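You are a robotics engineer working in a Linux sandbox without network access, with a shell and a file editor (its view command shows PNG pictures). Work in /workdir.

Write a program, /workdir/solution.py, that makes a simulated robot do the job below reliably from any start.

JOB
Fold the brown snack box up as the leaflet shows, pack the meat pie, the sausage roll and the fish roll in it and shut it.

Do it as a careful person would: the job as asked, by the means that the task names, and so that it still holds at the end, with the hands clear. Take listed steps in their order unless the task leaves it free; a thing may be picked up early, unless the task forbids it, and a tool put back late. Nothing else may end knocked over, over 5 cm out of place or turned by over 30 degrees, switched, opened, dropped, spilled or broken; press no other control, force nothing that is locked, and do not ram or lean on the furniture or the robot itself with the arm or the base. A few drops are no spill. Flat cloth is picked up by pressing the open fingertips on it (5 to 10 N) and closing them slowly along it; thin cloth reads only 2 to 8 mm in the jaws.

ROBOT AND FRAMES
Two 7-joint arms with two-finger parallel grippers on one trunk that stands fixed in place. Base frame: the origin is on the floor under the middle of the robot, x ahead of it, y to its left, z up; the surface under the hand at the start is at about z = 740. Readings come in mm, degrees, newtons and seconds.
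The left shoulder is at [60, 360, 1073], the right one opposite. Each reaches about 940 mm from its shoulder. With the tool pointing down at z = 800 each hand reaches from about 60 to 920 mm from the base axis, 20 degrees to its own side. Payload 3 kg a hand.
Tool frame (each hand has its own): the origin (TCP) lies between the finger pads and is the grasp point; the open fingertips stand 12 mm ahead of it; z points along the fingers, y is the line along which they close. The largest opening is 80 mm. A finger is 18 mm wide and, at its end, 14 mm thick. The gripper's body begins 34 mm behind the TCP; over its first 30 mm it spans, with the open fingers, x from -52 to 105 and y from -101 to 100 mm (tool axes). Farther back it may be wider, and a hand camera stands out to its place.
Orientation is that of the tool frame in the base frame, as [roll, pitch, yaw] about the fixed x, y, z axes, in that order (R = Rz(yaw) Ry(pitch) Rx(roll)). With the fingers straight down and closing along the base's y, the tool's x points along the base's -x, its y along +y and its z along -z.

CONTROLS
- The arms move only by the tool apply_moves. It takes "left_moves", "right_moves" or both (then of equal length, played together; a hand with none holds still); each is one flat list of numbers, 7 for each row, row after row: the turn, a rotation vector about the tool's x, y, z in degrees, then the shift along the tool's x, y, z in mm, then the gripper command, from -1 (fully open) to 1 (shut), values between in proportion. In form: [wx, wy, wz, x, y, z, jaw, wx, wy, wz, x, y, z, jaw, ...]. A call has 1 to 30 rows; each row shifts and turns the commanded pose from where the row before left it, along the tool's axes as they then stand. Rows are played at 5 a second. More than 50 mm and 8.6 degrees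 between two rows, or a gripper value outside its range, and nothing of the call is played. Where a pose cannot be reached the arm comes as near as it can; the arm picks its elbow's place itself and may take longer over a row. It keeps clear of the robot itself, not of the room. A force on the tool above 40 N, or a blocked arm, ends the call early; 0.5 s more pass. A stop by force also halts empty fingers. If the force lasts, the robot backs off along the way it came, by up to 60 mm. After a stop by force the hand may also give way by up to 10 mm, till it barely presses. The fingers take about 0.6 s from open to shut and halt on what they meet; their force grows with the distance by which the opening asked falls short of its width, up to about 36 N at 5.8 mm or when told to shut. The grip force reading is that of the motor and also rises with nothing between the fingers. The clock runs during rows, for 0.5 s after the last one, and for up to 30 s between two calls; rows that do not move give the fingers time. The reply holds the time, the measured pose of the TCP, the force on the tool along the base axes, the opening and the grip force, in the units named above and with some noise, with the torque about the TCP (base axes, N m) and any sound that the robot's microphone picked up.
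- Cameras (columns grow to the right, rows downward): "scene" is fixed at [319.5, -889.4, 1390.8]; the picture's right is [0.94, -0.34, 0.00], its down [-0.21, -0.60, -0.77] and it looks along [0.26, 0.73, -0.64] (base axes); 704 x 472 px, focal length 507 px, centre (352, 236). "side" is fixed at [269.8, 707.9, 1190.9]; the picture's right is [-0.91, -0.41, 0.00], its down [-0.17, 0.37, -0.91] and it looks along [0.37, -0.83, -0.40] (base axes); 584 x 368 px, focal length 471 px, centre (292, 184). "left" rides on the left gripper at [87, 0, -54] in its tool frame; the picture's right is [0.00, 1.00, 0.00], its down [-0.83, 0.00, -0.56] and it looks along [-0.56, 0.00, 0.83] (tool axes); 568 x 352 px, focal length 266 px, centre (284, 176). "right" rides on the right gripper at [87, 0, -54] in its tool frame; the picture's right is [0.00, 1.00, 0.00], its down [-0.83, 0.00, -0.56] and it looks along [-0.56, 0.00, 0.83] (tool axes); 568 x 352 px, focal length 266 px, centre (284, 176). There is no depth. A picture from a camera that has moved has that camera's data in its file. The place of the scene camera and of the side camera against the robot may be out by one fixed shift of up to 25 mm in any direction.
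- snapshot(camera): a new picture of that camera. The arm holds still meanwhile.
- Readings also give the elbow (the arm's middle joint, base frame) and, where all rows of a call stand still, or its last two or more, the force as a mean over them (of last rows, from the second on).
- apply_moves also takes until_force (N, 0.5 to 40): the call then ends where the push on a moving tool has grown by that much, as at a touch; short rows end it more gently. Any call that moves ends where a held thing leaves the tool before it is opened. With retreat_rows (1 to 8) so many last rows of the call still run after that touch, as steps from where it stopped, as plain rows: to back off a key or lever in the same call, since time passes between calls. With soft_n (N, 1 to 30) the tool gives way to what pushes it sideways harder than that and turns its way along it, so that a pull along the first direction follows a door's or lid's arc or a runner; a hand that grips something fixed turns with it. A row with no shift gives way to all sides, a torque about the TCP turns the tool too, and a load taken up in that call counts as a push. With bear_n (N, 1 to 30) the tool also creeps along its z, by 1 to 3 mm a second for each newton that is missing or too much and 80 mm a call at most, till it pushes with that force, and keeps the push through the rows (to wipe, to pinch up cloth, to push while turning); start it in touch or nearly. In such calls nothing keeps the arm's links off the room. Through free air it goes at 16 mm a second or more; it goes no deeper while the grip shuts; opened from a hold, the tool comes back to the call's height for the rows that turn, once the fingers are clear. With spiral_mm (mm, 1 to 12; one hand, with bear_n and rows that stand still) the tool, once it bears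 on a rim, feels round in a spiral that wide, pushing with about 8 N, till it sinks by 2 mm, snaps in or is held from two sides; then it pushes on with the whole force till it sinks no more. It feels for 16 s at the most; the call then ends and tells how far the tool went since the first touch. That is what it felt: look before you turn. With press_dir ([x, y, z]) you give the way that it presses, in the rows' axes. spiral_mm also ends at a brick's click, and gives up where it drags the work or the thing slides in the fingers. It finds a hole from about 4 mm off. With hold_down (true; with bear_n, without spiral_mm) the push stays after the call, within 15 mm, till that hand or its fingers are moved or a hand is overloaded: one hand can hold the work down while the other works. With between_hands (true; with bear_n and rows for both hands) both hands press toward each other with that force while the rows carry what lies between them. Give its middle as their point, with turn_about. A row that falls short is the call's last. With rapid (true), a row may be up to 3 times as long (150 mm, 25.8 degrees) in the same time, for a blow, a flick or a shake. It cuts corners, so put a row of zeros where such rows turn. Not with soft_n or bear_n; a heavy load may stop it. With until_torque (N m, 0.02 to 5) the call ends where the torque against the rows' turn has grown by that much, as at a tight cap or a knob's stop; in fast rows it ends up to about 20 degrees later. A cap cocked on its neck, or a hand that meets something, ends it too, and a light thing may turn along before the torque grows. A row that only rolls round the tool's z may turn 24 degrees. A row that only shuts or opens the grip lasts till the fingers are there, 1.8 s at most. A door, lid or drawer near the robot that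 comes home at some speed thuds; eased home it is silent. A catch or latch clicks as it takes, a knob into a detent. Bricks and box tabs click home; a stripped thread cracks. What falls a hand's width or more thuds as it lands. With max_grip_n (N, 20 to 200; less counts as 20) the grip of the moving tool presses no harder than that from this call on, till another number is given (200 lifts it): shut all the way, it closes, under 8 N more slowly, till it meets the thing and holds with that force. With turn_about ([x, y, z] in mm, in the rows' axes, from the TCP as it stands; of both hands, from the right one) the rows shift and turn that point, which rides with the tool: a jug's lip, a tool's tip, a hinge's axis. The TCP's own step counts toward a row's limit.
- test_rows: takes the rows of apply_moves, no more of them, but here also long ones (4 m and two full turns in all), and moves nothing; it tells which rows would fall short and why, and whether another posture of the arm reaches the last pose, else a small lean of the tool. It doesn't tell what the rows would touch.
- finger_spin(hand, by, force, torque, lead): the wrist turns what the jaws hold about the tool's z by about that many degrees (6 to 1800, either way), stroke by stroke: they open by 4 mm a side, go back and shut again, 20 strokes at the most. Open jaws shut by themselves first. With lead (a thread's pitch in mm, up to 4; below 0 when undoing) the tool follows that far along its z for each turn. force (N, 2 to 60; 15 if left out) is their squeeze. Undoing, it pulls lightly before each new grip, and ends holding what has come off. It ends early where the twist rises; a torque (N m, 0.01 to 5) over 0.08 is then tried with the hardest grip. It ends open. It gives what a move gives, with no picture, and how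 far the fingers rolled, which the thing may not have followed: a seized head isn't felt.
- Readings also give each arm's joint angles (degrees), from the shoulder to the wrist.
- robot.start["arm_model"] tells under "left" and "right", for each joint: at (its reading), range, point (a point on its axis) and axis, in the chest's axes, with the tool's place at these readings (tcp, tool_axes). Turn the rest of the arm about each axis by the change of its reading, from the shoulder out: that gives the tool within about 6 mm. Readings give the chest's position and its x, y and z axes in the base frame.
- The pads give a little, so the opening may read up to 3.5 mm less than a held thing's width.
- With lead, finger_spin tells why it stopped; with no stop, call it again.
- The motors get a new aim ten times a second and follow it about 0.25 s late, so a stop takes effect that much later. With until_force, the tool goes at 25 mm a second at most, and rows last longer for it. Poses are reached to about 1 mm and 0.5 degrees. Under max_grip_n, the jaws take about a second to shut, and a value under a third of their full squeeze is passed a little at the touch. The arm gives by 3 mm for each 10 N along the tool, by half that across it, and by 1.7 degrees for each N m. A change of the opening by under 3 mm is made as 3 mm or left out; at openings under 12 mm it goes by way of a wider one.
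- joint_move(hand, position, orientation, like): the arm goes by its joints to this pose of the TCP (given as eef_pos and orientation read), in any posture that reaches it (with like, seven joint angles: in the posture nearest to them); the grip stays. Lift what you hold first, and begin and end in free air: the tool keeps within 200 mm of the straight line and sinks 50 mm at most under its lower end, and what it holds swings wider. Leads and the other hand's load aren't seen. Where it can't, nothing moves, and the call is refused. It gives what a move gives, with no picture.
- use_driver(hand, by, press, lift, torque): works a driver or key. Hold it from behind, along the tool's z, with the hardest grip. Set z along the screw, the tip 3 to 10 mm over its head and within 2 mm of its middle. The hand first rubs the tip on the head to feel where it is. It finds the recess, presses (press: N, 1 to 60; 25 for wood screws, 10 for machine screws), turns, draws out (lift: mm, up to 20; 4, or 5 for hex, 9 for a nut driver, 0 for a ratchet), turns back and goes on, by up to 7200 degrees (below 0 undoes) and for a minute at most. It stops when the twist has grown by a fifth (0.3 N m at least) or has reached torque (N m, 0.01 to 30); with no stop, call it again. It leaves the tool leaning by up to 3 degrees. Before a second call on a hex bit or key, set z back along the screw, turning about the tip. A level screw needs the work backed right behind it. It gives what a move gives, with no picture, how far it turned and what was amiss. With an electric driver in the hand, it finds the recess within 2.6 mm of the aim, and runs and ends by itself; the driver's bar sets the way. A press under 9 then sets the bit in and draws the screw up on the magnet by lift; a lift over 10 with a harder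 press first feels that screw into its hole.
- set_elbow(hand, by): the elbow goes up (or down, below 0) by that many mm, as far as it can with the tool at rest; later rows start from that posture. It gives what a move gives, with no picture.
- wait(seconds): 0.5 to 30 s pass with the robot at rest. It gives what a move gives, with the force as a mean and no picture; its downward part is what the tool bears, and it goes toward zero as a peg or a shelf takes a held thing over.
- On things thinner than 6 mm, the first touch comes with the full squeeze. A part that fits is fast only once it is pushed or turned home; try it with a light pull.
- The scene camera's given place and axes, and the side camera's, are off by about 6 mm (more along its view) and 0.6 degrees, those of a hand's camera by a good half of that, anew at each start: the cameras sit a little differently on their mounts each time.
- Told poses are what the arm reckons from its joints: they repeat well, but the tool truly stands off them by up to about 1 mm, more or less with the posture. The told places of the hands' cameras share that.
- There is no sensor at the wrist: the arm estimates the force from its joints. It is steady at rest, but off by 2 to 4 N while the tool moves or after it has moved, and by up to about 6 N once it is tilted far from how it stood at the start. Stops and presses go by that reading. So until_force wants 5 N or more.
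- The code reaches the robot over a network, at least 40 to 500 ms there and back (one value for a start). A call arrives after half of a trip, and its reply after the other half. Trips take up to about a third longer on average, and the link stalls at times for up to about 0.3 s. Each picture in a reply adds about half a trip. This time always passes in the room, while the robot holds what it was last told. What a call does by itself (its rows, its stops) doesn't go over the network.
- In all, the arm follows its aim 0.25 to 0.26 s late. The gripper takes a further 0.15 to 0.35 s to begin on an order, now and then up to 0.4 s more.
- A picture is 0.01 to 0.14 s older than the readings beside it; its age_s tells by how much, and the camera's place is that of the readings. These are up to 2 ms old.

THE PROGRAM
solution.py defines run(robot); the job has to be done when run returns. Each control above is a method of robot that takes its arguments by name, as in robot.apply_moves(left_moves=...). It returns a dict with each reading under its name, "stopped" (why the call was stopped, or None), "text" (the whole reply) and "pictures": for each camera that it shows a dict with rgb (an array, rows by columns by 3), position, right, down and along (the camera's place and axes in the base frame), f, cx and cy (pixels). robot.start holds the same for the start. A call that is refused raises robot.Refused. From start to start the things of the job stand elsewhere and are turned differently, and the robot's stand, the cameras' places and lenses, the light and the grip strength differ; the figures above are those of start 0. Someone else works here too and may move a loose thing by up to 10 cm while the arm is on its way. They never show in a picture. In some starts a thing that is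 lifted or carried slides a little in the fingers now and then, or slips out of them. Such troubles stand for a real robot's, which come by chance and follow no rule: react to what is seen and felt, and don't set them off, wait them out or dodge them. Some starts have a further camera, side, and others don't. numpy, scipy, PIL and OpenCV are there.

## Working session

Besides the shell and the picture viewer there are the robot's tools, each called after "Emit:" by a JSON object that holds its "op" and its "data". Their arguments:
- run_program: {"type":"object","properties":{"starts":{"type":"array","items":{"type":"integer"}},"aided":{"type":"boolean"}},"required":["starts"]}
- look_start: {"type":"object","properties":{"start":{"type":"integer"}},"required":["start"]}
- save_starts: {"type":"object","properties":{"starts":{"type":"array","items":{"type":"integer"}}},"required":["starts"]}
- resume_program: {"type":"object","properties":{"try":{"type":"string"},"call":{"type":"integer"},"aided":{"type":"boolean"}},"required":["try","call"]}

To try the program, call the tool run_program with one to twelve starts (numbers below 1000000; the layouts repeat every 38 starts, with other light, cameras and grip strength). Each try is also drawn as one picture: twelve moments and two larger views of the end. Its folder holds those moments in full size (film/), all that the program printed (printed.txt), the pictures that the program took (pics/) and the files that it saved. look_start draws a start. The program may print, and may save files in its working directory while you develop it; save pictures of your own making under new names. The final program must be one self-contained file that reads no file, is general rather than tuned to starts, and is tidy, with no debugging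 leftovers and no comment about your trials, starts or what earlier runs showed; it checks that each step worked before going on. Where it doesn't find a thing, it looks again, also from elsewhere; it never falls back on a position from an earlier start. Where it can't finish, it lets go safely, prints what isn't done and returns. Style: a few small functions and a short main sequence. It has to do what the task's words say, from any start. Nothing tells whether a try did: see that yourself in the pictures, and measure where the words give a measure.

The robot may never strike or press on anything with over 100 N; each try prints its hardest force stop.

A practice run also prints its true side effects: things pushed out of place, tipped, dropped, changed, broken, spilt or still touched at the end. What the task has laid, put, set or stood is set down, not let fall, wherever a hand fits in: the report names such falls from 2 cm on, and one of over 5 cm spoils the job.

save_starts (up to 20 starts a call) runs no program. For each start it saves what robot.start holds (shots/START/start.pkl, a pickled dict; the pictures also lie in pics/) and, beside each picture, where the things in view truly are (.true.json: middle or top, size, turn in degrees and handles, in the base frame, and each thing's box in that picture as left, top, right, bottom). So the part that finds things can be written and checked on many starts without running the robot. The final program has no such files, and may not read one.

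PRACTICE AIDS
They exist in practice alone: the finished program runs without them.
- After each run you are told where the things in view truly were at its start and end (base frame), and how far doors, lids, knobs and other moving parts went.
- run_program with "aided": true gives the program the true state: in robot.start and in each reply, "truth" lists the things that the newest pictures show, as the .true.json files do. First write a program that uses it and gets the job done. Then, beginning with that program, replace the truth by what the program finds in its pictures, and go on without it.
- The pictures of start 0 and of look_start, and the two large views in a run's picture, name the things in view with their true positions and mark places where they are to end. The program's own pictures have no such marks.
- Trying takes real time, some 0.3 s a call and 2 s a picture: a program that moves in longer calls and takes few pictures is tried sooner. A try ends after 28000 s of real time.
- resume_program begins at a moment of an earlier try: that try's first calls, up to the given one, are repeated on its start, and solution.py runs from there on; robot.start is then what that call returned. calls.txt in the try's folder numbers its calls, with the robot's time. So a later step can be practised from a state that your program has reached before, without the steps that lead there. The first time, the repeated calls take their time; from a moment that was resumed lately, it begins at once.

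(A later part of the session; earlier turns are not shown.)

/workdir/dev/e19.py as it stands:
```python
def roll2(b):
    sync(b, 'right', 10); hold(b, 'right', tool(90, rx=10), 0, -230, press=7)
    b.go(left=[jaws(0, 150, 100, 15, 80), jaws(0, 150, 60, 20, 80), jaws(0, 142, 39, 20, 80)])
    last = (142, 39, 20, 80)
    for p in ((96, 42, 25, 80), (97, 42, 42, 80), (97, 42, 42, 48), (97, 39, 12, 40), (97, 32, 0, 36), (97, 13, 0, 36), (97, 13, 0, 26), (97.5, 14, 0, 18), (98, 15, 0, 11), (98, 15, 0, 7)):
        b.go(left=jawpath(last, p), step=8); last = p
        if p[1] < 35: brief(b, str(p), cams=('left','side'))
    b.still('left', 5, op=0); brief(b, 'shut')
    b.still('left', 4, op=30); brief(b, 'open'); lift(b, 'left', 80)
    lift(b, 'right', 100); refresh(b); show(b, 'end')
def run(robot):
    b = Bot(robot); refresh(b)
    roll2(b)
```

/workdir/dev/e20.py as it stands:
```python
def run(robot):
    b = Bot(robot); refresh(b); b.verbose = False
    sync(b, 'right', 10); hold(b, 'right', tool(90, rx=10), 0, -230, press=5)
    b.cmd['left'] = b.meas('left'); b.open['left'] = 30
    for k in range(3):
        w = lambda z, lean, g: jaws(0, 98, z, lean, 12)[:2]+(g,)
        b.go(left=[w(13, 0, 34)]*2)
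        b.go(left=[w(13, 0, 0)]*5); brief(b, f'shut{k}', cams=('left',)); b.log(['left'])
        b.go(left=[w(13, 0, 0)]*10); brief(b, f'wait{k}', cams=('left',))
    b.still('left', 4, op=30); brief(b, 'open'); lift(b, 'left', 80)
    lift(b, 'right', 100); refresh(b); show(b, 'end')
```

View /workdir/runs/087_start22/film.png

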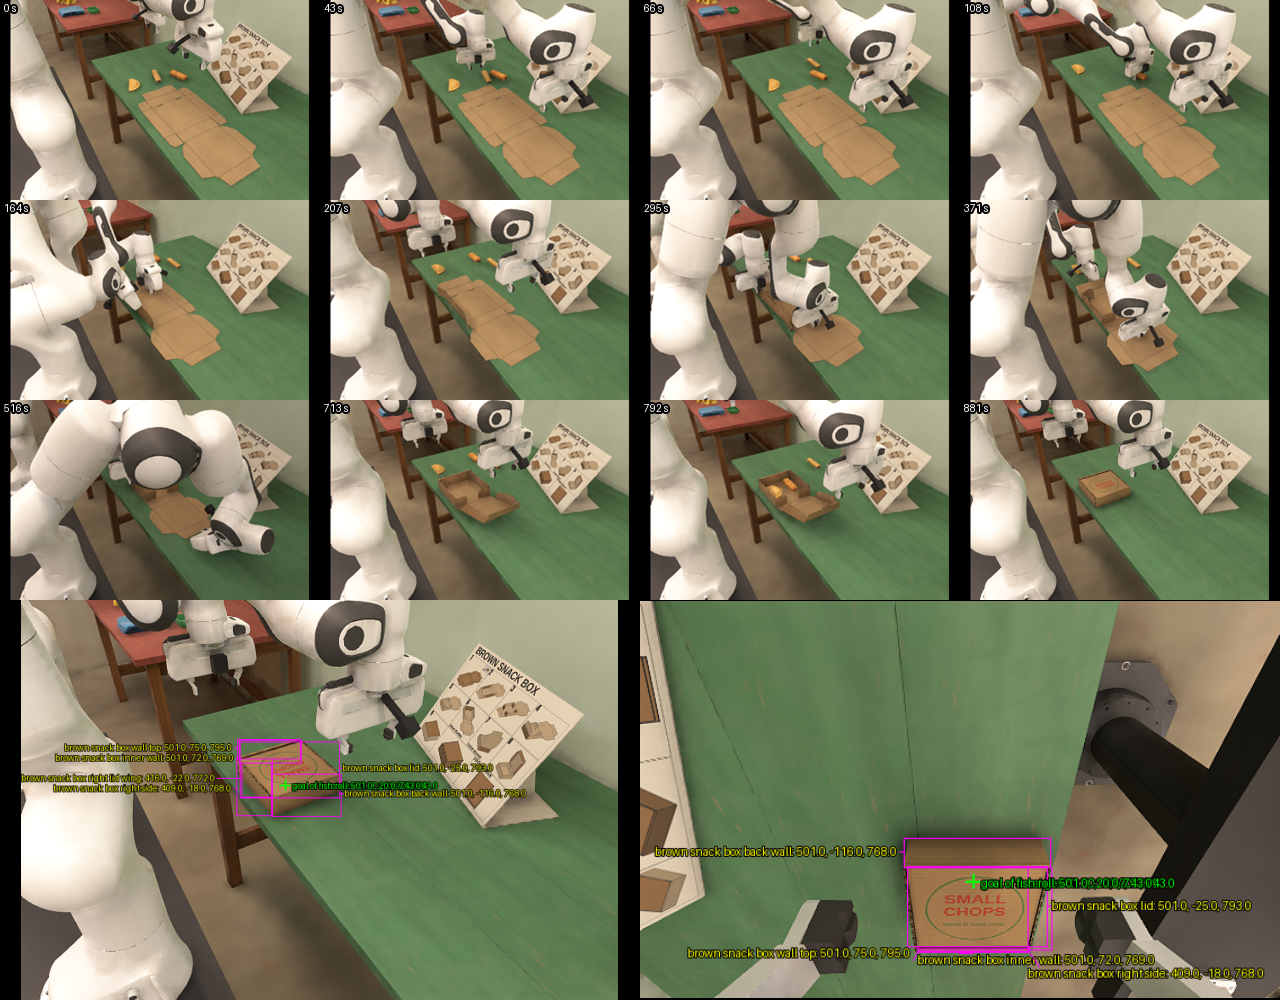

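```bash
cd /workdir; grep -l "click" runs/0[3-5]*/printed.txt; grep -n -B2 -A22 "def roll\|def lock" dev/e19.py dev/e20.py dev/e17.py dev/lib2.py | cut -c1-220 | head -70
```

```text
runs/049_start18/printed.txt
dev/e19.py:1:def roll2(b):
dev/e19.py-2-    sync(b, 'right', 10); hold(b, 'right', tool(90, rx=10), 0, -230, press=7)
dev/e19.py-3-    b.go(left=[jaws(0, 150, 100, 15, 80), jaws(0, 150, 60, 20, 80), jaws(0, 142, 39, 20, 80)])
dev/e19.py-4-    last = (142, 39, 20, 80)
dev/e19.py-5-    for p in ((96, 42, 25, 80), (97, 42, 42, 80), (97, 42, 42, 48), (97, 39, 12, 40), (97, 32, 0, 36), (97, 13, 0, 36), (97, 13, 0, 26), (97.5, 14, 0, 18), (98, 15, 0, 11), (98, 15, 0, 7)):
dev/e19.py-6-        b.go(left=jawpath(last, p), step=8); last = p
dev/e19.py-7-        if p[1] < 35: brief(b, str(p), cams=('left','side'))
dev/e19.py-8-    b.still('left', 5, op=0); brief(b, 'shut')
dev/e19.py-9-    b.still('left', 4, op=30); brief(b, 'open'); lift(b, 'left', 80)
dev/e19.py-10-    lift(b, 'right', 100); refresh(b); show(b, 'end')
dev/e19.py-11-def run(robot):
dev/e19.py-12-    b = Bot(robot); refresh(b)
dev/e19.py-13-    roll2(b)
--
dev/e17.py-1-def chain(al, ph, d, n=0):
dev/e17.py-2-    return np.array([96.5, 1.35]) + 53*np.array(cs(al)) + d*np.array(cs(al+ph)) + n*np.array(cs(al+ph-90))
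dev/e17.py:3:def roll(b):
dev/e17.py-4-    b.go(left=[fork(0, 235, 80, 6, 0)], right=(tool(90, rx=10), [0, -230, 100], 0))
dev/e17.py-5-    hold(b, 'right', tool(90, rx=10), 0, -230, press=8)
dev/e17.py-6-    def P(ph):
dev/e17.py-7-        lean = 6
dev/e17.py-8-        y, z = chain(0, ph, 59.5, 1.35); b_ = np.interp(ph, [0, 20, 70, 100], [5, 12, 12, 16])
dev/e17.py-9-        y, z = np.array([y, z]) - b_*np.array(cs(max(ph, 90-lean)))
dev/e17.py-10-        R = rot('x', -lean); return R @ tool(0), np.array([0, y, max(z, 6)]) + R @ [0, 14, 0], 0
dev/e17.py-11-    R, p, g = P(8)
dev/e17.py-12-    b.go(left=[(R, p+[0, 14, 30], 0), (R, p+[0, 14, 5], 0), (R, p+[0, 10, 0], 0)])
dev/e17.py-13-    for lo, hi in ((8, 40), (40, 100), (100, 153)):
dev/e17.py-14-        b.go(left=[P(a) for a in range(lo, hi, 4)], step=5); brief(b, f'b{hi}')
dev/e17.py-15-    b.still('left', 15)
dev/e17.py-16-    b.go(left=[P(a) for a in range(145, 80, -10)]+[fork(0, 175, 85, 0, 0)], step=12); brief(b, 'rest')
dev/e17.py-17-    def G(al, ph, g=0, up=0):
dev/e17.py-18-        y, z = chain(al, ph, 50); R = rot('x', (al+ph-90)*0.55)
dev/e17.py-19-        return R @ tool(0), np.array([0, y, z]) + R @ [0, 0, up-8], g
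dev/e17.py-20-    H = (tool(90, rx=10), 0, -230)
dev/e17.py-21-    b.go(left=[G(0, 85, 40, 50), G(0, 85, 40), G(0, 85), G(0, 85)], right=up(*H)); b.go(right=down(*H, 7))
dev/e17.py-22-    b.go(left=[G(88*t, 85-30*t) for t in np.linspace(0, 1, 25)[1:]]); b.still('left', 15); brief(b, 'up')
dev/e17.py-23-    b.go(left=[G(88-38*t, 55+25*t) for t in np.linspace(0, 1, 9)[1:]]+[G(50, 80, 30)]*3+[G(50, 80, 30, 45)]); brief(b, 'rest'); refresh(b)
dev/e17.py-24-    b.go(left=[jaws(0, 150, 100, 15, 80), jaws(0, 150, 60, 20, 80), jaws(0, 142, 39, 20, 80)])
dev/e17.py-25-    last = (142, 39, 20, 80)
```

```bash
cd /workdir; ls; wc -l src/*.py; cat src/a_head.py src/d_motion.py
```

```text
dev
mk.py
pics
runs
shots
solution.py
src
start0
   62 src/a_head.py
  168 src/b_vision.py
   20 src/c_pastry.py
  208 src/d_motion.py
  311 src/e_steps.py
  199 src/f_pack.py
   69 src/g_main.py
   79 src/z_debug.py
 1116 total
"""Fold the snack box, pack the three pastries in it and shut it.

Lengths are in mm and angles in degrees; z is the height over the table. Most poses are given in the box's frame:
its origin is the middle of the box's floor, y points to the front wall and x to the side wall far from the robot.
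"""
import contextlib
import re
from functools import partial

import cv2
import numpy as np
from scipy import ndimage, optimize
from scipy.spatial.transform import Rotation

TABLE = np.array([0, 0, 740.])
SHOULDER = {'left': np.array([60, 360]), 'right': np.array([60, -360])}
HANDS = tuple(SHOULDER)
HALF = 1.35  # half the card's thickness


class Failed(Exception):
    """A move or a search did not work out."""


def turn(x=0., y=0., z=0.):
    return cv2.Rodrigues(np.radians([x, y, z]))[0]


def unit(angle):
    return np.array([np.cos(np.radians(angle)), np.sin(np.radians(angle))])


def placed(points, frame):
    """Points of the plane, given in a frame (x, y, angle), in the base frame."""
    return np.asarray(points) @ turn(z=frame[2])[:2, :2].T + frame[:2]


def blank():
    """The cut card. Each panel has a parent, a crease (a point of it and the way across it) and an outline."""
    def whole(half):
        return half + [(-x, y) for x, y in half[::-1]]
    panels = {
        'floor': (None, None, whole([(91.5, 96.5), (91.5, -96.6)])),
        'front wall': ('floor', (0, 96.5, 90), whole([(91.5, 96.5), (91.5, 149.5)])),
        'inner wall': ('front wall', (0, 149.5, 90), whole([(88.5, 149.5), (86, 209), (68, 209), (66, 212), (35, 212),
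                                                            (33, 209)])),
        'back wall': ('floor', (0, -96.6, -90), whole([(90, -96.6), (90, -149.6)])),
        'lid': ('back wall', (0, -149.6, -90), whole([(87.1, -149.6), (87.1, -332.6)])),
        'flap': ('lid', (0, -332.6, -90), whole([(81, -332.6), (71, -377)]))}
    for name, s in (('near', -1), ('far', 1)):
        side = [(91.5, 93.2), (144.7, 93.2), (144.7, -93.2), (91.5, -93.2)]
        wing = [(87.1, -155), (100, -159), (112.5, -170), (123, -186), (132, -206), (132, -308), (87.1, -325)]
        panels[name + ' side'] = ('floor', (91.5 * s, 0, 90 - 90 * s), np.multiply(side, (s, 1)))
        panels[name + ' wing'] = ('lid', (87.1 * s, 0, 90 - 90 * s), np.multiply(wing, (s, 1)))
        for end, e, tip in (('front', 1, 154.3), ('back', -1, 152.6)):
            ear = [(93.5, 93.2), (93.5, tip), (132, tip), (142.7, tip - 19), (142.7, 93.2)]
            panels[f'{name} {end} ear'] = (name + ' side', (0, 93.2 * e, 90 * e), np.multiply(ear, (s, e)))
    return panels


PANELS = blank()
CREASES = list(PANELS)[1:]


# ---------------------------------------------------------------- moving

DOWN = np.diag([-1., 1, -1])
BASE = np.zeros(3)
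ELBOW_OUT = 28  # the third joint's angle that keeps the forearms clear of each other


def pose(x, y, z, yaw, rx=0., ry=0., gap=0.):
    """The middle of the fingertips, the hand's turn about the vertical, its lean about x and y, and its opening."""
    return np.array([x, y, z, yaw, rx, ry, gap], float)


def axes_of(p):
    return turn(p[4], p[5]) @ turn(z=p[3]) @ DOWN


def tcp_of(p):
    return p[:3] + TABLE - 12 * axes_of(p)[:, 2]


def in_base(p, frame):
    return np.r_[placed(p[:2], frame), p[2], p[3] + frame[2], placed(p[4:6], (0, 0, frame[2])), p[6]]


def moved(p, x=0, y=0, z=0, back=0, gap=None):
    return np.r_[p[:3] + (x, y, z) - back * axes_of(p)[:, 2], p[3:6], p[6] if gap is None else gap]


def level(p, z):
    """The pose with the lowest corner of its fingertips at the height z."""
    return moved(p, z=z - p[2] + np.abs(axes_of(p)[2, :2]) @ (9, 14 + p[6] / 2))


def tipped(p, pivot, tilt, share=1.):
    """The pose swung about a level axis; the hand's own lean follows by this share."""
    return np.r_[pivot + turn(*tilt) @ (p[:3] - pivot), p[3], p[4:6] + share * np.asarray(tilt), p[6]]


def row(start, end):
    axes = axes_of(start)
    spin = Rotation.from_matrix(axes.T @ axes_of(end)).as_rotvec(degrees=True)
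    return [*spin, *axes.T @ (tcp_of(end) - tcp_of(start)), np.clip(1 - end[6] / 40, -1, 1)]


class Arms:
    """Plays ways made of poses. `aim` holds both hands' commanded poses, in the base frame."""

    def __init__(self, robot):
        self.robot, self.reading, self.clicks = robot, robot.start, 0
        self.aim = np.array([pose(0, 0, 0, 0, gap=80)] * 2)
        self.aim = self.measured()

    def measured(self):
        poses = self.aim.copy()
        for hand, p in zip(HANDS, poses):
            axes = Rotation.from_euler('xyz', self.reading[hand + '_orientation'], degrees=True).as_matrix()
            p[:3] = self.reading[hand + '_eef_pos'] + 12 * axes[:, 2] - TABLE
            x, y, z = axes[:, 2]
            p[4:6] = np.degrees(np.arctan2(np.hypot(x, y), -z)) * np.array([y, -x]) / (np.hypot(x, y) + 1e-9)
            x, y, _ = turn(p[4], p[5]).T @ -axes[:, 0]
            p[3] += (np.degrees(np.arctan2(y, x)) - p[3] + 180) % 360 - 180
        return poses

    def split(self, goals, step):
        """Cut the way from the aim through the goals into rows."""
        path, last = [], self.aim
        for goal in goals:
            change = goal - last
            need = max(np.linalg.norm(change[:, :3], axis=1).max() / step,
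                       np.linalg.norm(change[:, 3:6], axis=1).max() / 8, 1)
            rows = np.linspace(last, goal, int(np.ceil(need - 1e-6)) + 1)[1:]
            rows[:, :, 6] = goal[:, 6]
            path += list(rows)
            last = goal
        return path

    def play(self, path, **guard):
        poses = np.array([self.aim] + path)
        moves = {hand + '_moves': [float(v) for a, b in zip(poses[:-1, k], poses[1:, k]) for v in row(a, b)]
                 for k, hand in enumerate(HANDS)}
        self.reading, self.aim = self.robot.apply_moves(**moves, **guard), path[-1]
        self.clicks += self.reading['text'].count('click')
        stop = self.reading['stopped'] or re.search('hand out of reach.*', self.reading['text'])
        if stop:
            self.aim = self.measured()
        return stop and (stop if isinstance(stop, str) else stop.group())

    def go(self, frame, left=(), right=(), step=40, **guard):
        """Move both hands together through their poses. Returns False where the guard ended the move at a touch."""
        ways = [[in_base(p, frame) for p in way] or [aim] for way, aim in zip((left, right), self.aim)]
        goals = [np.array([way[min(k, len(way) - 1)] for way in ways]) for k in range(max(map(len, ways)))]
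        path, restarts = self.split(goals, step), 0
        # Jaws that settle on something report a lost hold, and a hand that only holds the card down may feel a jolt.
        passing = ['held thing'] + [f'({hand} hand): the force' for hand, way in zip(HANDS, (left, right)) if not way]
        while path:
            stop = self.play(path[:30], **guard)
            if not stop:
                path = path[30:]
            elif any(reason in stop for reason in passing) and restarts < 6:
                path = self.split(path[int(re.search(r'row (\d+)', stop).group(1)) - 1:], step)
                restarts += 1 if 'held thing' in stop else 3
            elif guard and 'reach' not in stop:
                return False
            else:
                raise Failed(stop)
        return True

    def swing(self, hand, frame, p, posture=None):
        """Go by the joints, to come out in this posture, or else in the usual one with the elbow a little outward."""
        k, p = HANDS.index(hand), in_base(p, frame)
        if posture is None:
            x, y = p[:2] - SHOULDER[hand]
            side = 2 * k - 1
            bearing, stoop = np.degrees(np.arctan2(side * y, x)), 0.16 * (np.hypot(x, y) - 480)
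            posture = bearing - ELBOW_OUT, stoop, ELBOW_OUT, 135 - stoop, -stoop / 2, 50, bearing - side * p[3]
        orientation = Rotation.from_matrix(axes_of(p)).as_euler('xyz', degrees=True)
        self.reading = self.robot.joint_move(hand=hand, position=tcp_of(p).tolist(), orientation=orientation.tolist(),
                                             like=[float(v) for v in posture])
        self.aim[k, :6] = p[:6]
        self.aim = self.measured()

    def rise(self, z):
        self.go(BASE, *([moved(p, z=max(z - p[2], 0))] for p in self.aim))

    def holds_pastry(self):
        return self.reading['left_opening'] > 20 and self.reading['left_finger_force'] > 0.45


class Section:
    """An upright plane across a crease: u runs from (x, y) along `way`, and the hand leans that way."""

    def __init__(self, x, y, way, yaw, length=0., offset=9):
        self.origin, self.way, self.yaw, self.length, self.offset = np.array([x, y]), way, yaw, length, offset

    def at(self, u, z, lean, offset=None, gap=0):
        """The pose whose fingertips have their middle `offset` further out than the point (u, z)."""
        du, dz = unit(-lean) * (self.offset if offset is None else offset)
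        return pose(*self.origin + (u + du) * unit(self.way), z + dz, self.yaw, *lean * unit(self.way + 90), gap)

    def on(self, angle, lean=25, bite=10):
        """The side of the fingers against the panel folded to `angle`, their tips `bite` in from its edge."""
        edge = self.length * unit(angle) + HALF * unit(angle - 90) + (0, HALF)
        return self.at(*edge - bite * unit(max(angle, 90 - lean)), lean)


# ---------------------------------------------------------------- keeping track of the box

HOME = {'left': pose(-100, 150, 220, -90, gap=80), 'right': pose(20, -280, 250, 90, gap=80)}
OVERVIEW = pose(410, 230, 380, 0, gap=80), pose(410, -230, 380, 0, gap=80)


def within_reach(hand, p, reach=740):
    out = p[:2] - SHOULDER[hand]
    return moved(p, *out * min(reach / np.linalg.norm(out) - 1, 0))


class Cell(Arms):
    """The arms and what their cameras have found out: the table's edge, and the box's place and creases."""

    def __init__(self, robot):
        super().__init__(robot)
        self.mounts = {hand: np.zeros(6) for hand in HANDS}
        self.box = np.zeros(3 + len(CREASES))
        self.edge = None

    def move(self, left=(), right=(), **options):
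        return self.go(self.box[:3], left, right, **options)

    def angle(self, crease):
        return self.box[3 + CREASES.index(crease)]

    def view(self, hand):
        return View(hand, self.robot.snapshot(camera=hand)['pictures'][hand], self.mounts[hand])

    def views_from(self, left, right):
        self.rise(130)
        self.go(BASE, [within_reach('left', left)] * 2, [within_reach('right', right)] * 2)
        for hand, p in zip(HANDS, self.aim):
            if abs(self.reading[hand + '_joint angles'][2] - ELBOW_OUT) > 10:
                self.swing(hand, BASE, p)
        return [self.view(hand) for hand in HANDS]

    def fit(self, views, expected):
        """Follow the box from its last state; the creases in `expected` may have come to any angle."""
        state = self.box.copy()
        slack = np.r_[30, 30, 10, np.where(np.abs(state[3:]) > 4, 2, 0.5)]
        places = {3 + CREASES.index(crease): angle for crease, angle in expected.items()}
        state[list(places)], slack[list(places)] = list(places.values()), 5
        state = settle(views, state)
        for k, angle in places.items():
            trials = [np.r_[state[:k], angle + off, state[k + 1:]] for off in np.arange(-angle - 20, 110 - angle, 4)]
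            state = max([state] + trials, key=lambda trial: overlap(views, trial) - 6 * abs(trial[k] - angle))
        return fit_edges(views, settle(views, state), slack)

    def look(self, expected=None):
        """Find the box anew, from above its two ends or else from higher up."""
        expected = expected or {}
        views = self.views_from(*(in_base(HOME[hand], self.box[:3]) for hand in HANDS))
        state, support = self.fit(views, expected)
        if support < 70:
            views += self.views_from(*OVERVIEW)
            self.box = search(views, state)
            state, support = self.fit(views, expected)
        if support < 70:
            raise Failed('the box is not to be seen')
        self.box = state
```

```bash
cd /workdir; cat src/e_steps.py
```

```text
def survey(cell):
    """Find the flat card and the table's edge, and learn from the card how the cameras sit on the hands."""
    views = cell.views_from(*OVERVIEW)
    state = search(views, cell.box)
    x, y = min(state[0], 570), state[1]
    for left, right in ((0, -90), (-180, 0), (-90, 90)):
        views += cell.views_from(pose(x, y + 110, 220, left, gap=80), pose(x, y - 250, 220, right, gap=80))
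    slack = np.r_[50, 50, 20, np.full(len(CREASES), 0.05)]
    for calibrate in (False, True, True):
        state, support = fit_edges(views, state, slack, calibrate)
    if support < 500:
        raise Failed('the flat card is not to be seen')
    cell.box = state
    cell.edge = min(np.percentile(view.ground(np.argwhere(view.green)[:, ::-1], 0)[:, 0], 0.1) for view in views[-2:])


# ---------------------------------------------------------------- moving the box about

def is_at(cell, goal, slack):
    return (np.abs(cell.box[:3] - goal) < slack).all()


def corner_fingers(start, goal):
    """A finger for an inner corner at each end of the flat card, on the side from which that end has to be pushed."""
    corners = np.array([(98, 171.5), (90.5, -349.5)])
    need = (placed(corners * (0, 1), goal) - placed(corners * (0, 1), start))[:, 0]
    sides = np.where(need + 0.3 * need[::-1] > 0, -1, 1)  # a push at one end swings the other end back
    return {hand: level(pose(side * x, y, 0, 0, ry=-15 * side), 1.6) for hand, side, (x, y) in zip(HANDS, sides, corners)}


def push_card(cell, goal):
    start = cell.box[:3]
    fingers = corner_fingers(start, goal)
    beyond = np.linalg.norm(placed(fingers['left'][:2], start) - SHOULDER['left']) - 820
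    if beyond > 0:
        fingers = {'right': fingers['left']}
        goal = np.r_[placed((-0.5 * (beyond + 40), 0), start), start[2] + (beyond + 40) / 6.2]
    spots = {hand: moved(p, *np.sign(p[:2]) * (7, 4)) for hand, p in fingers.items()}
    cell.move(**{hand: [moved(p, z=110), moved(p, z=35), moved(p, z=12)] for hand, p in spots.items()})
    if cell.move(**{hand: [moved(p, z=5), moved(p, z=2), p] for hand, p in spots.items()}, until_force=12):
        ways = {hand: [in_base(p, frame) for frame in np.linspace(start, goal, 12)] for hand, p in fingers.items()}
        if cell.go(BASE, **ways, step=9, until_force=15):
            cell.go(goal, **{hand: [moved(p, z=2), moved(p, z=20)] for hand, p in spots.items()})


def bring_to_edge(cell):
    """Lay the flat card along the table's edge, with its near side wall hanging over."""
    goal = np.array([cell.edge + 108, -115, 0])
    for _ in range(5):
        push_card(cell, goal)
        cell.look()
        if is_at(cell, goal - (20, 0, 0), (37, 30, 6)):
            return
    raise Failed('the card does not lie along the edge')


WALL_GRIP = pose(-91.5, 50, 32, -90, rx=-12)


def expect_card(cell, hand):
    if not 1 < cell.reading[hand + '_opening'] < 6:
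        raise Failed('no card between the fingers')


def take_wall(cell, hand, grip, gap=36, **other):
    """Close a hand on a standing wall, while the other one takes its own way."""
    above = moved(grip, back=55, gap=gap)
    cell.move(**{hand: [level(above, 130), above, moved(grip, gap=gap), grip, grip]}, **other)
    expect_card(cell, hand)


def leave_wall(grip, gap=30):
    return [moved(grip, gap=gap)] * 2 + [moved(grip, back=60, gap=gap)]


def shift(cell, x, y, angle=0):
    """Slide the box by its near wall to where the arms can do the next fold."""
    goal = np.array([x, y, angle], float)
    for _ in range(3):
        if is_at(cell, goal, (12, 22, 4)):
            return
        take_wall(cell, 'left', WALL_GRIP)
        frames = np.linspace(cell.box[:3], goal, int(np.abs(goal - cell.box[:3]) @ (1, 1, 5) / 20) + 2)
        cell.go(BASE, [in_base(moved(WALL_GRIP, z=1.5), frame) for frame in frames])
        cell.box[:3] = goal
        cell.move([WALL_GRIP, *leave_wall(WALL_GRIP)])
        cell.look()
    raise Failed('the box does not stay where it is put')


# ---------------------------------------------------------------- folding

def hover(holder):
    return [level(holder, z) for z in (130, 70, 30, 15, 10, 7)]


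def press(holder, z=-2.5):
    """Down onto the card; the arm gives, so that the depth sets the force."""
    return [level(holder, h) for h in (5.6, 4.8, 4, 3.2, *np.linspace(2.4, z, 5))]


def unpress(holder):
    return [level(holder, 2), level(holder, 7)]


def sweep(cell, way, back):
    """Fold a panel too far with the right hand, hold it till the crease takes the bend, and let it come back."""
    cell.move(right=way + [way[-1]] * 18, step=6)
    cell.move(right=back, step=20)


def arc(panel, start, end, step=4):
    poses = [panel.on(angle) for angle in np.linspace(start, end, int(abs(end - start) / step) + 1)]
    return [moved(p, z=max(6.2 - p[2], 0)) if start else p for p in poses]


def sweep_side(cell, side, holder, start):
    way = arc(side, start, 158)
    outside = moved(way[0], *22 * unit(side.way))
    cell.move(hover(holder), [level(outside, 130), moved(outside, z=50), outside])
    cell.move(press(holder, -3))
    sweep(cell, way, arc(side, 150, 78, 8) + [side.at(35, 90, 25)])


def fold_near_side(cell):
    sweep_side(cell, Section(-91.5, 5, 180, 0, 53.2), pose(30, 75, 0, -180, rx=-12), 0)


def break_crease(cell, hands, grip, holder, depth, pivot, tilt, share):
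    """Raise a panel that lies too flat to get under: hold it down and tip the rest of the box up about its crease."""
    lifter, presser = hands
    take_wall(cell, lifter, grip, **{presser: hover(holder)})
    cell.move(**{presser: press(holder, depth)})
    way = [tipped(grip, pivot, part, share) for part in np.linspace((0, 0), tilt, 16)]
    cell.move(**{lifter: way[1:] + [way[-1]] * 15})
    cell.move(**{lifter: way[:6:-1] + [way[6]] * 3 + way[6::-1] + leave_wall(grip, 36),
                 presser: [level(holder, depth)] * 9 + unpress(holder) + [level(holder, 40)]})


def work_place(cell):
    x = max(495, cell.edge + 40)
    return x, -115 - 0.9 * (x - 495)


def crease_inner_wall(cell):
    shift(cell, *work_place(cell))
    break_crease(cell, ('right', 'left'), pose(-93.5, -58, 35, 90, rx=20), pose(35, 157, 0, -90), -1.5,
                 (0, 149.5, HALF), (-48, 0), 0.7)


def fold_far_side(cell):
    if cell.angle('far side') < 9:
        shift(cell, *work_place(cell))
        break_crease(cell, ('left', 'right'), pose(-94, 70, 38, -90, ry=-4), pose(108, -75, 0, 180, ry=20), -0.5,
                     (91.5, 0, HALF), (0, 44), 0.65)
        cell.look({'far side': 16})
    sweep_side(cell, Section(91.5, -35, 0, 180, 53.2), pose(-25, 35, 0, 0, rx=-12), 15)


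def turn_ear(cell, hands, holder, sx, sy):
    """Take an ear of a standing side and turn it in about its upright crease."""
    turner, presser = hands

    def at(angle):
        spot = placed((2 * sx, 45 * sy), (91.5 * sx, 93.2 * sy, angle * sx * sy))
        yaw = sx * sy * np.interp(angle, (-16, 20, 156), (-90, -68, 51))
        return pose(*spot, 25, yaw - 180 * (sx < 0 < sy))  # the left wrist has more room turned the other way round
    take_wall(cell, turner, at(-16), 40, **{presser: [level(holder, 7)]})
    cell.move(**{presser: press(holder)})
    angles = *np.linspace(-16, 156, 21), *[156] * 15, *np.linspace(156, 85, 9)
    cell.move(**{turner: [at(angle) for angle in angles]})
    expect_card(cell, turner)
    cell.move(**{turner: leave_wall(at(85), 24), presser: unpress(holder)})


def turn_ears(cell, hands, holder, end, sy):
    cell.move(**{hands[1]: hover(holder)[:3]})
    for side, sx in (('far', 1), ('near', -1)):
        ear = 3 + CREASES.index(f'{side} {end} ear')
        if cell.box[ear] < 60:
            turn_ear(cell, hands, holder, sx, sy)
            cell.box[ear] = 80


def turn_front_ears(cell):
    turn_ears(cell, ('left', 'right'), pose(0, -180, 0, 90), 'front', 1)


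def turn_back_ears(cell):
    turn_ears(cell, ('right', 'left'), pose(0, 134, 0, -90, rx=-10), 'back', -1)


LID_HOLDER = pose(0, -230, 0, 90, rx=10)
FRONT = Section(0, 0, 90, 0)


def fold_inner_wall(cell):
    wall = Section(0, 149.5, 90, 0, 59.5, offset=14)

    def on(angle):
        p = wall.on(angle, 6, np.interp(angle, (0, 20, 70, 100), (5, 12, 12, 16)))
        return moved(p, z=max(4.5 - p[2], 0))
    outside = moved(on(8), y=14)
    cell.move([level(outside, 130), moved(outside, z=30), moved(outside, z=5), moved(on(8), y=10)], hover(LID_HOLDER))
    cell.move(right=press(LID_HOLDER, -3))
    cell.move([on(angle) for angle in range(8, 153, 4)] + [on(152)] * 15, step=5)
    cell.move([on(angle) for angle in range(145, 80, -10)] + [FRONT.at(182, 85, 0, 0)], step=12)


def raise_front_wall(cell):
    def grip(front, inner):
        y, z = (96.5, HALF) + 53 * unit(front) + 50 * unit(front + inner)
        return moved(pose(0, y, z, 0, rx=0.55 * (front + inner - 90)), back=-8)
    take_wall(cell, 'left', grip(0, 85), 40, right=hover(LID_HOLDER))
    cell.move(right=press(LID_HOLDER, -3.5))
    angles = *np.linspace((0, 85), (88, 55), 25), *[(88, 55)] * 15, *np.linspace((88, 55), (50, 80), 9)
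    cell.move([grip(*pair) for pair in angles] + leave_wall(grip(50, 80)))


def roll_inner_wall(cell):
    """Straddle the two walls, roll the inner one over and down, and squeeze till its tabs click into the floor."""
    def jaws(y, z, lean, gap):
        return FRONT.at(y, z, lean, -gap / 2, gap)
    keys = [((142, 39, 20, 80), 0), ((96, 42, 25, 80), 12), ((97, 42, 42, 80), 5), ((97, 42, 42, 48), 8),
            ((97, 39, 12, 40), 2), ((97, 32, 0, 36), 1), ((97, 13, 0, 36), 5), ((97, 13, 0, 26), 3)]
    cell.move([jaws(150, 130, 15, 80), jaws(150, 60, 20, 80), jaws(*keys[0][0])], hover(LID_HOLDER))
    cell.move(right=press(LID_HOLDER))
    cell.clicks = 0
    cell.move([jaws(*key) for (a, _), (b, n) in zip(keys, keys[1:]) for key in np.linspace(a, b, n + 1)[1:]], step=8)
    cell.move([pose(0, 92, 14, 0, gap=gap) for gap in (26, 26, 22, 18, 14, 11, 7)], unpress(LID_HOLDER))
    for x in (0, 45, -45):
        squeeze = pose(x, 92, 13, 0)
        cell.move([moved(squeeze, gap=34 * (x != 0))] + [squeeze] * 8 + [moved(squeeze, gap=34)] * 3, step=15)
        if cell.clicks >= 2:
            break


def hold_by_wall(depth):
    return [moved(WALL_GRIP, z=-z) for z in range(1, depth + 1)]


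def tuck_back_ears(cell):
    """The ears have sprung back; now that the sides are locked, push them well in, out of the back wall's way."""
    shift(cell, max(560, cell.edge + 100), -10)
    take_wall(cell, 'left', WALL_GRIP)
    cell.move(hold_by_wall(3))
    for sx in (1, -1):
        def at(angle):
            spot = placed((HALF * sx, -46), (91.5 * sx, -93.2, -angle * sx)) - (14 * sx, 9)
            return pose(*spot, 36, 90, rx=12)
        cell.move(right=[level(at(62), 100)] + [at(angle) for angle in np.linspace(62, 170, 15)] + [at(170)] * 15
                  + [at(angle) for angle in np.linspace(170, 86, 7)] + [level(at(86), 90)])
    cell.move([WALL_GRIP, *leave_wall(WALL_GRIP)])


def raise_back_wall(cell):
    """Tip the box forward to get a finger under the lid's end, and swing lid and back wall up as one."""
    back = Section(0, -96.6, -90, -90, 280.4)

    def on(angle):
        return back.on(angle, np.interp(angle, (25, 70), (55, 20)), 22)
    tips = [tipped(WALL_GRIP, (0, 97.85, 0), (-angle, 0)) for angle in (0, 2, 4, 6, 8)]
    outside = moved(on(9), y=-35, z=3)
    take_wall(cell, 'left', WALL_GRIP, right=[pose(0, -400, 170, -90, rx=30), moved(outside, z=60), outside])
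    cell.move(tips + tips[-1:])
    cell.move(right=[on(9)], step=8)
    cell.move(tips[::-1] + hold_by_wall(6))
    cell.move(right=[on(angle) for angle in (*np.linspace(9, 93, 34), *[93] * 10, *range(88, 59, -5))]
              + [moved(on(60), y=-90), moved(on(60), y=-90, z=50)])
    cell.move([WALL_GRIP, *leave_wall(WALL_GRIP)], [pose(0, -350, 280, 0)])


def fold_on_lid(cell, panel, holder, top, depth=-6, posture=None):
    """Press the lid down flat, with a finger of the other hand under the panel, and sweep the panel over."""
    def on_lid(angle):
        y, z = (-96.6, HALF) + (-96.6 - holder[1]) * unit(180 - angle) + HALF * unit(90 - angle)
        return level(moved(holder, y=y - holder[1]), z + 1)
    way = arc(panel, 15, top)
    outside = moved(way[0], *20 * unit(panel.way))
    high = pose(*outside[:2], 220, panel.yaw)
    waiting = pose(holder[0], -20, 220, holder[3])
    if posture:
        cell.move([waiting], [pose(*HOME['right'][:4])])
        cell.swing('right', cell.box[:3], high, posture)
    cell.move([waiting], [high, moved(high, z=-85), moved(outside, z=15)])
    cell.move([moved(on_lid(36), z=60)] + [on_lid(angle) for angle in range(36, 8, -3)])
    cell.move(right=[(outside + way[0]) / 2, way[0]])
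    cell.move([on_lid(angle) for angle in range(8, 0, -1)] + press(holder, depth))
    away = panel.at(70, 100, 0)
    sweep(cell, way, arc(panel, top - 8, top / 2, 8) + [panel.at(40, 70, 10), away, moved(away, y=-110, z=110)])
    cell.move([on_lid(angle) for angle in (0, 2, 6, 12, 20, 28, 36)] + [level(on_lid(36), 200), waiting])
    if posture:
        cell.swing('right', cell.box[:3], HOME['right'])


def fold_near_wing(cell):
    shift(cell, max(497, cell.edge + 35), 0, 36)
    fold_on_lid(cell, Section(-87.1, -238, 180, 0, 44.5), pose(25, -220, 0, -180, rx=-12), 170,
                posture=(-80, 65, 85, 140, -80, 60, 15))


def fold_far_wing(cell):
    shift(cell, max(500, cell.edge + 55), -25)
    fold_on_lid(cell, Section(87.1, -240, 0, 180, 44.5), pose(-25, -220, 0, 0, rx=-12), 170)


def fold_flap(cell):
    """Only so far that the flap keeps its spring: that is what holds the lid shut."""
    fold_on_lid(cell, Section(0, -332.6, -90, 90, 44), pose(0, -220, 0, -90, rx=-12), 103, depth=-3.8)
```

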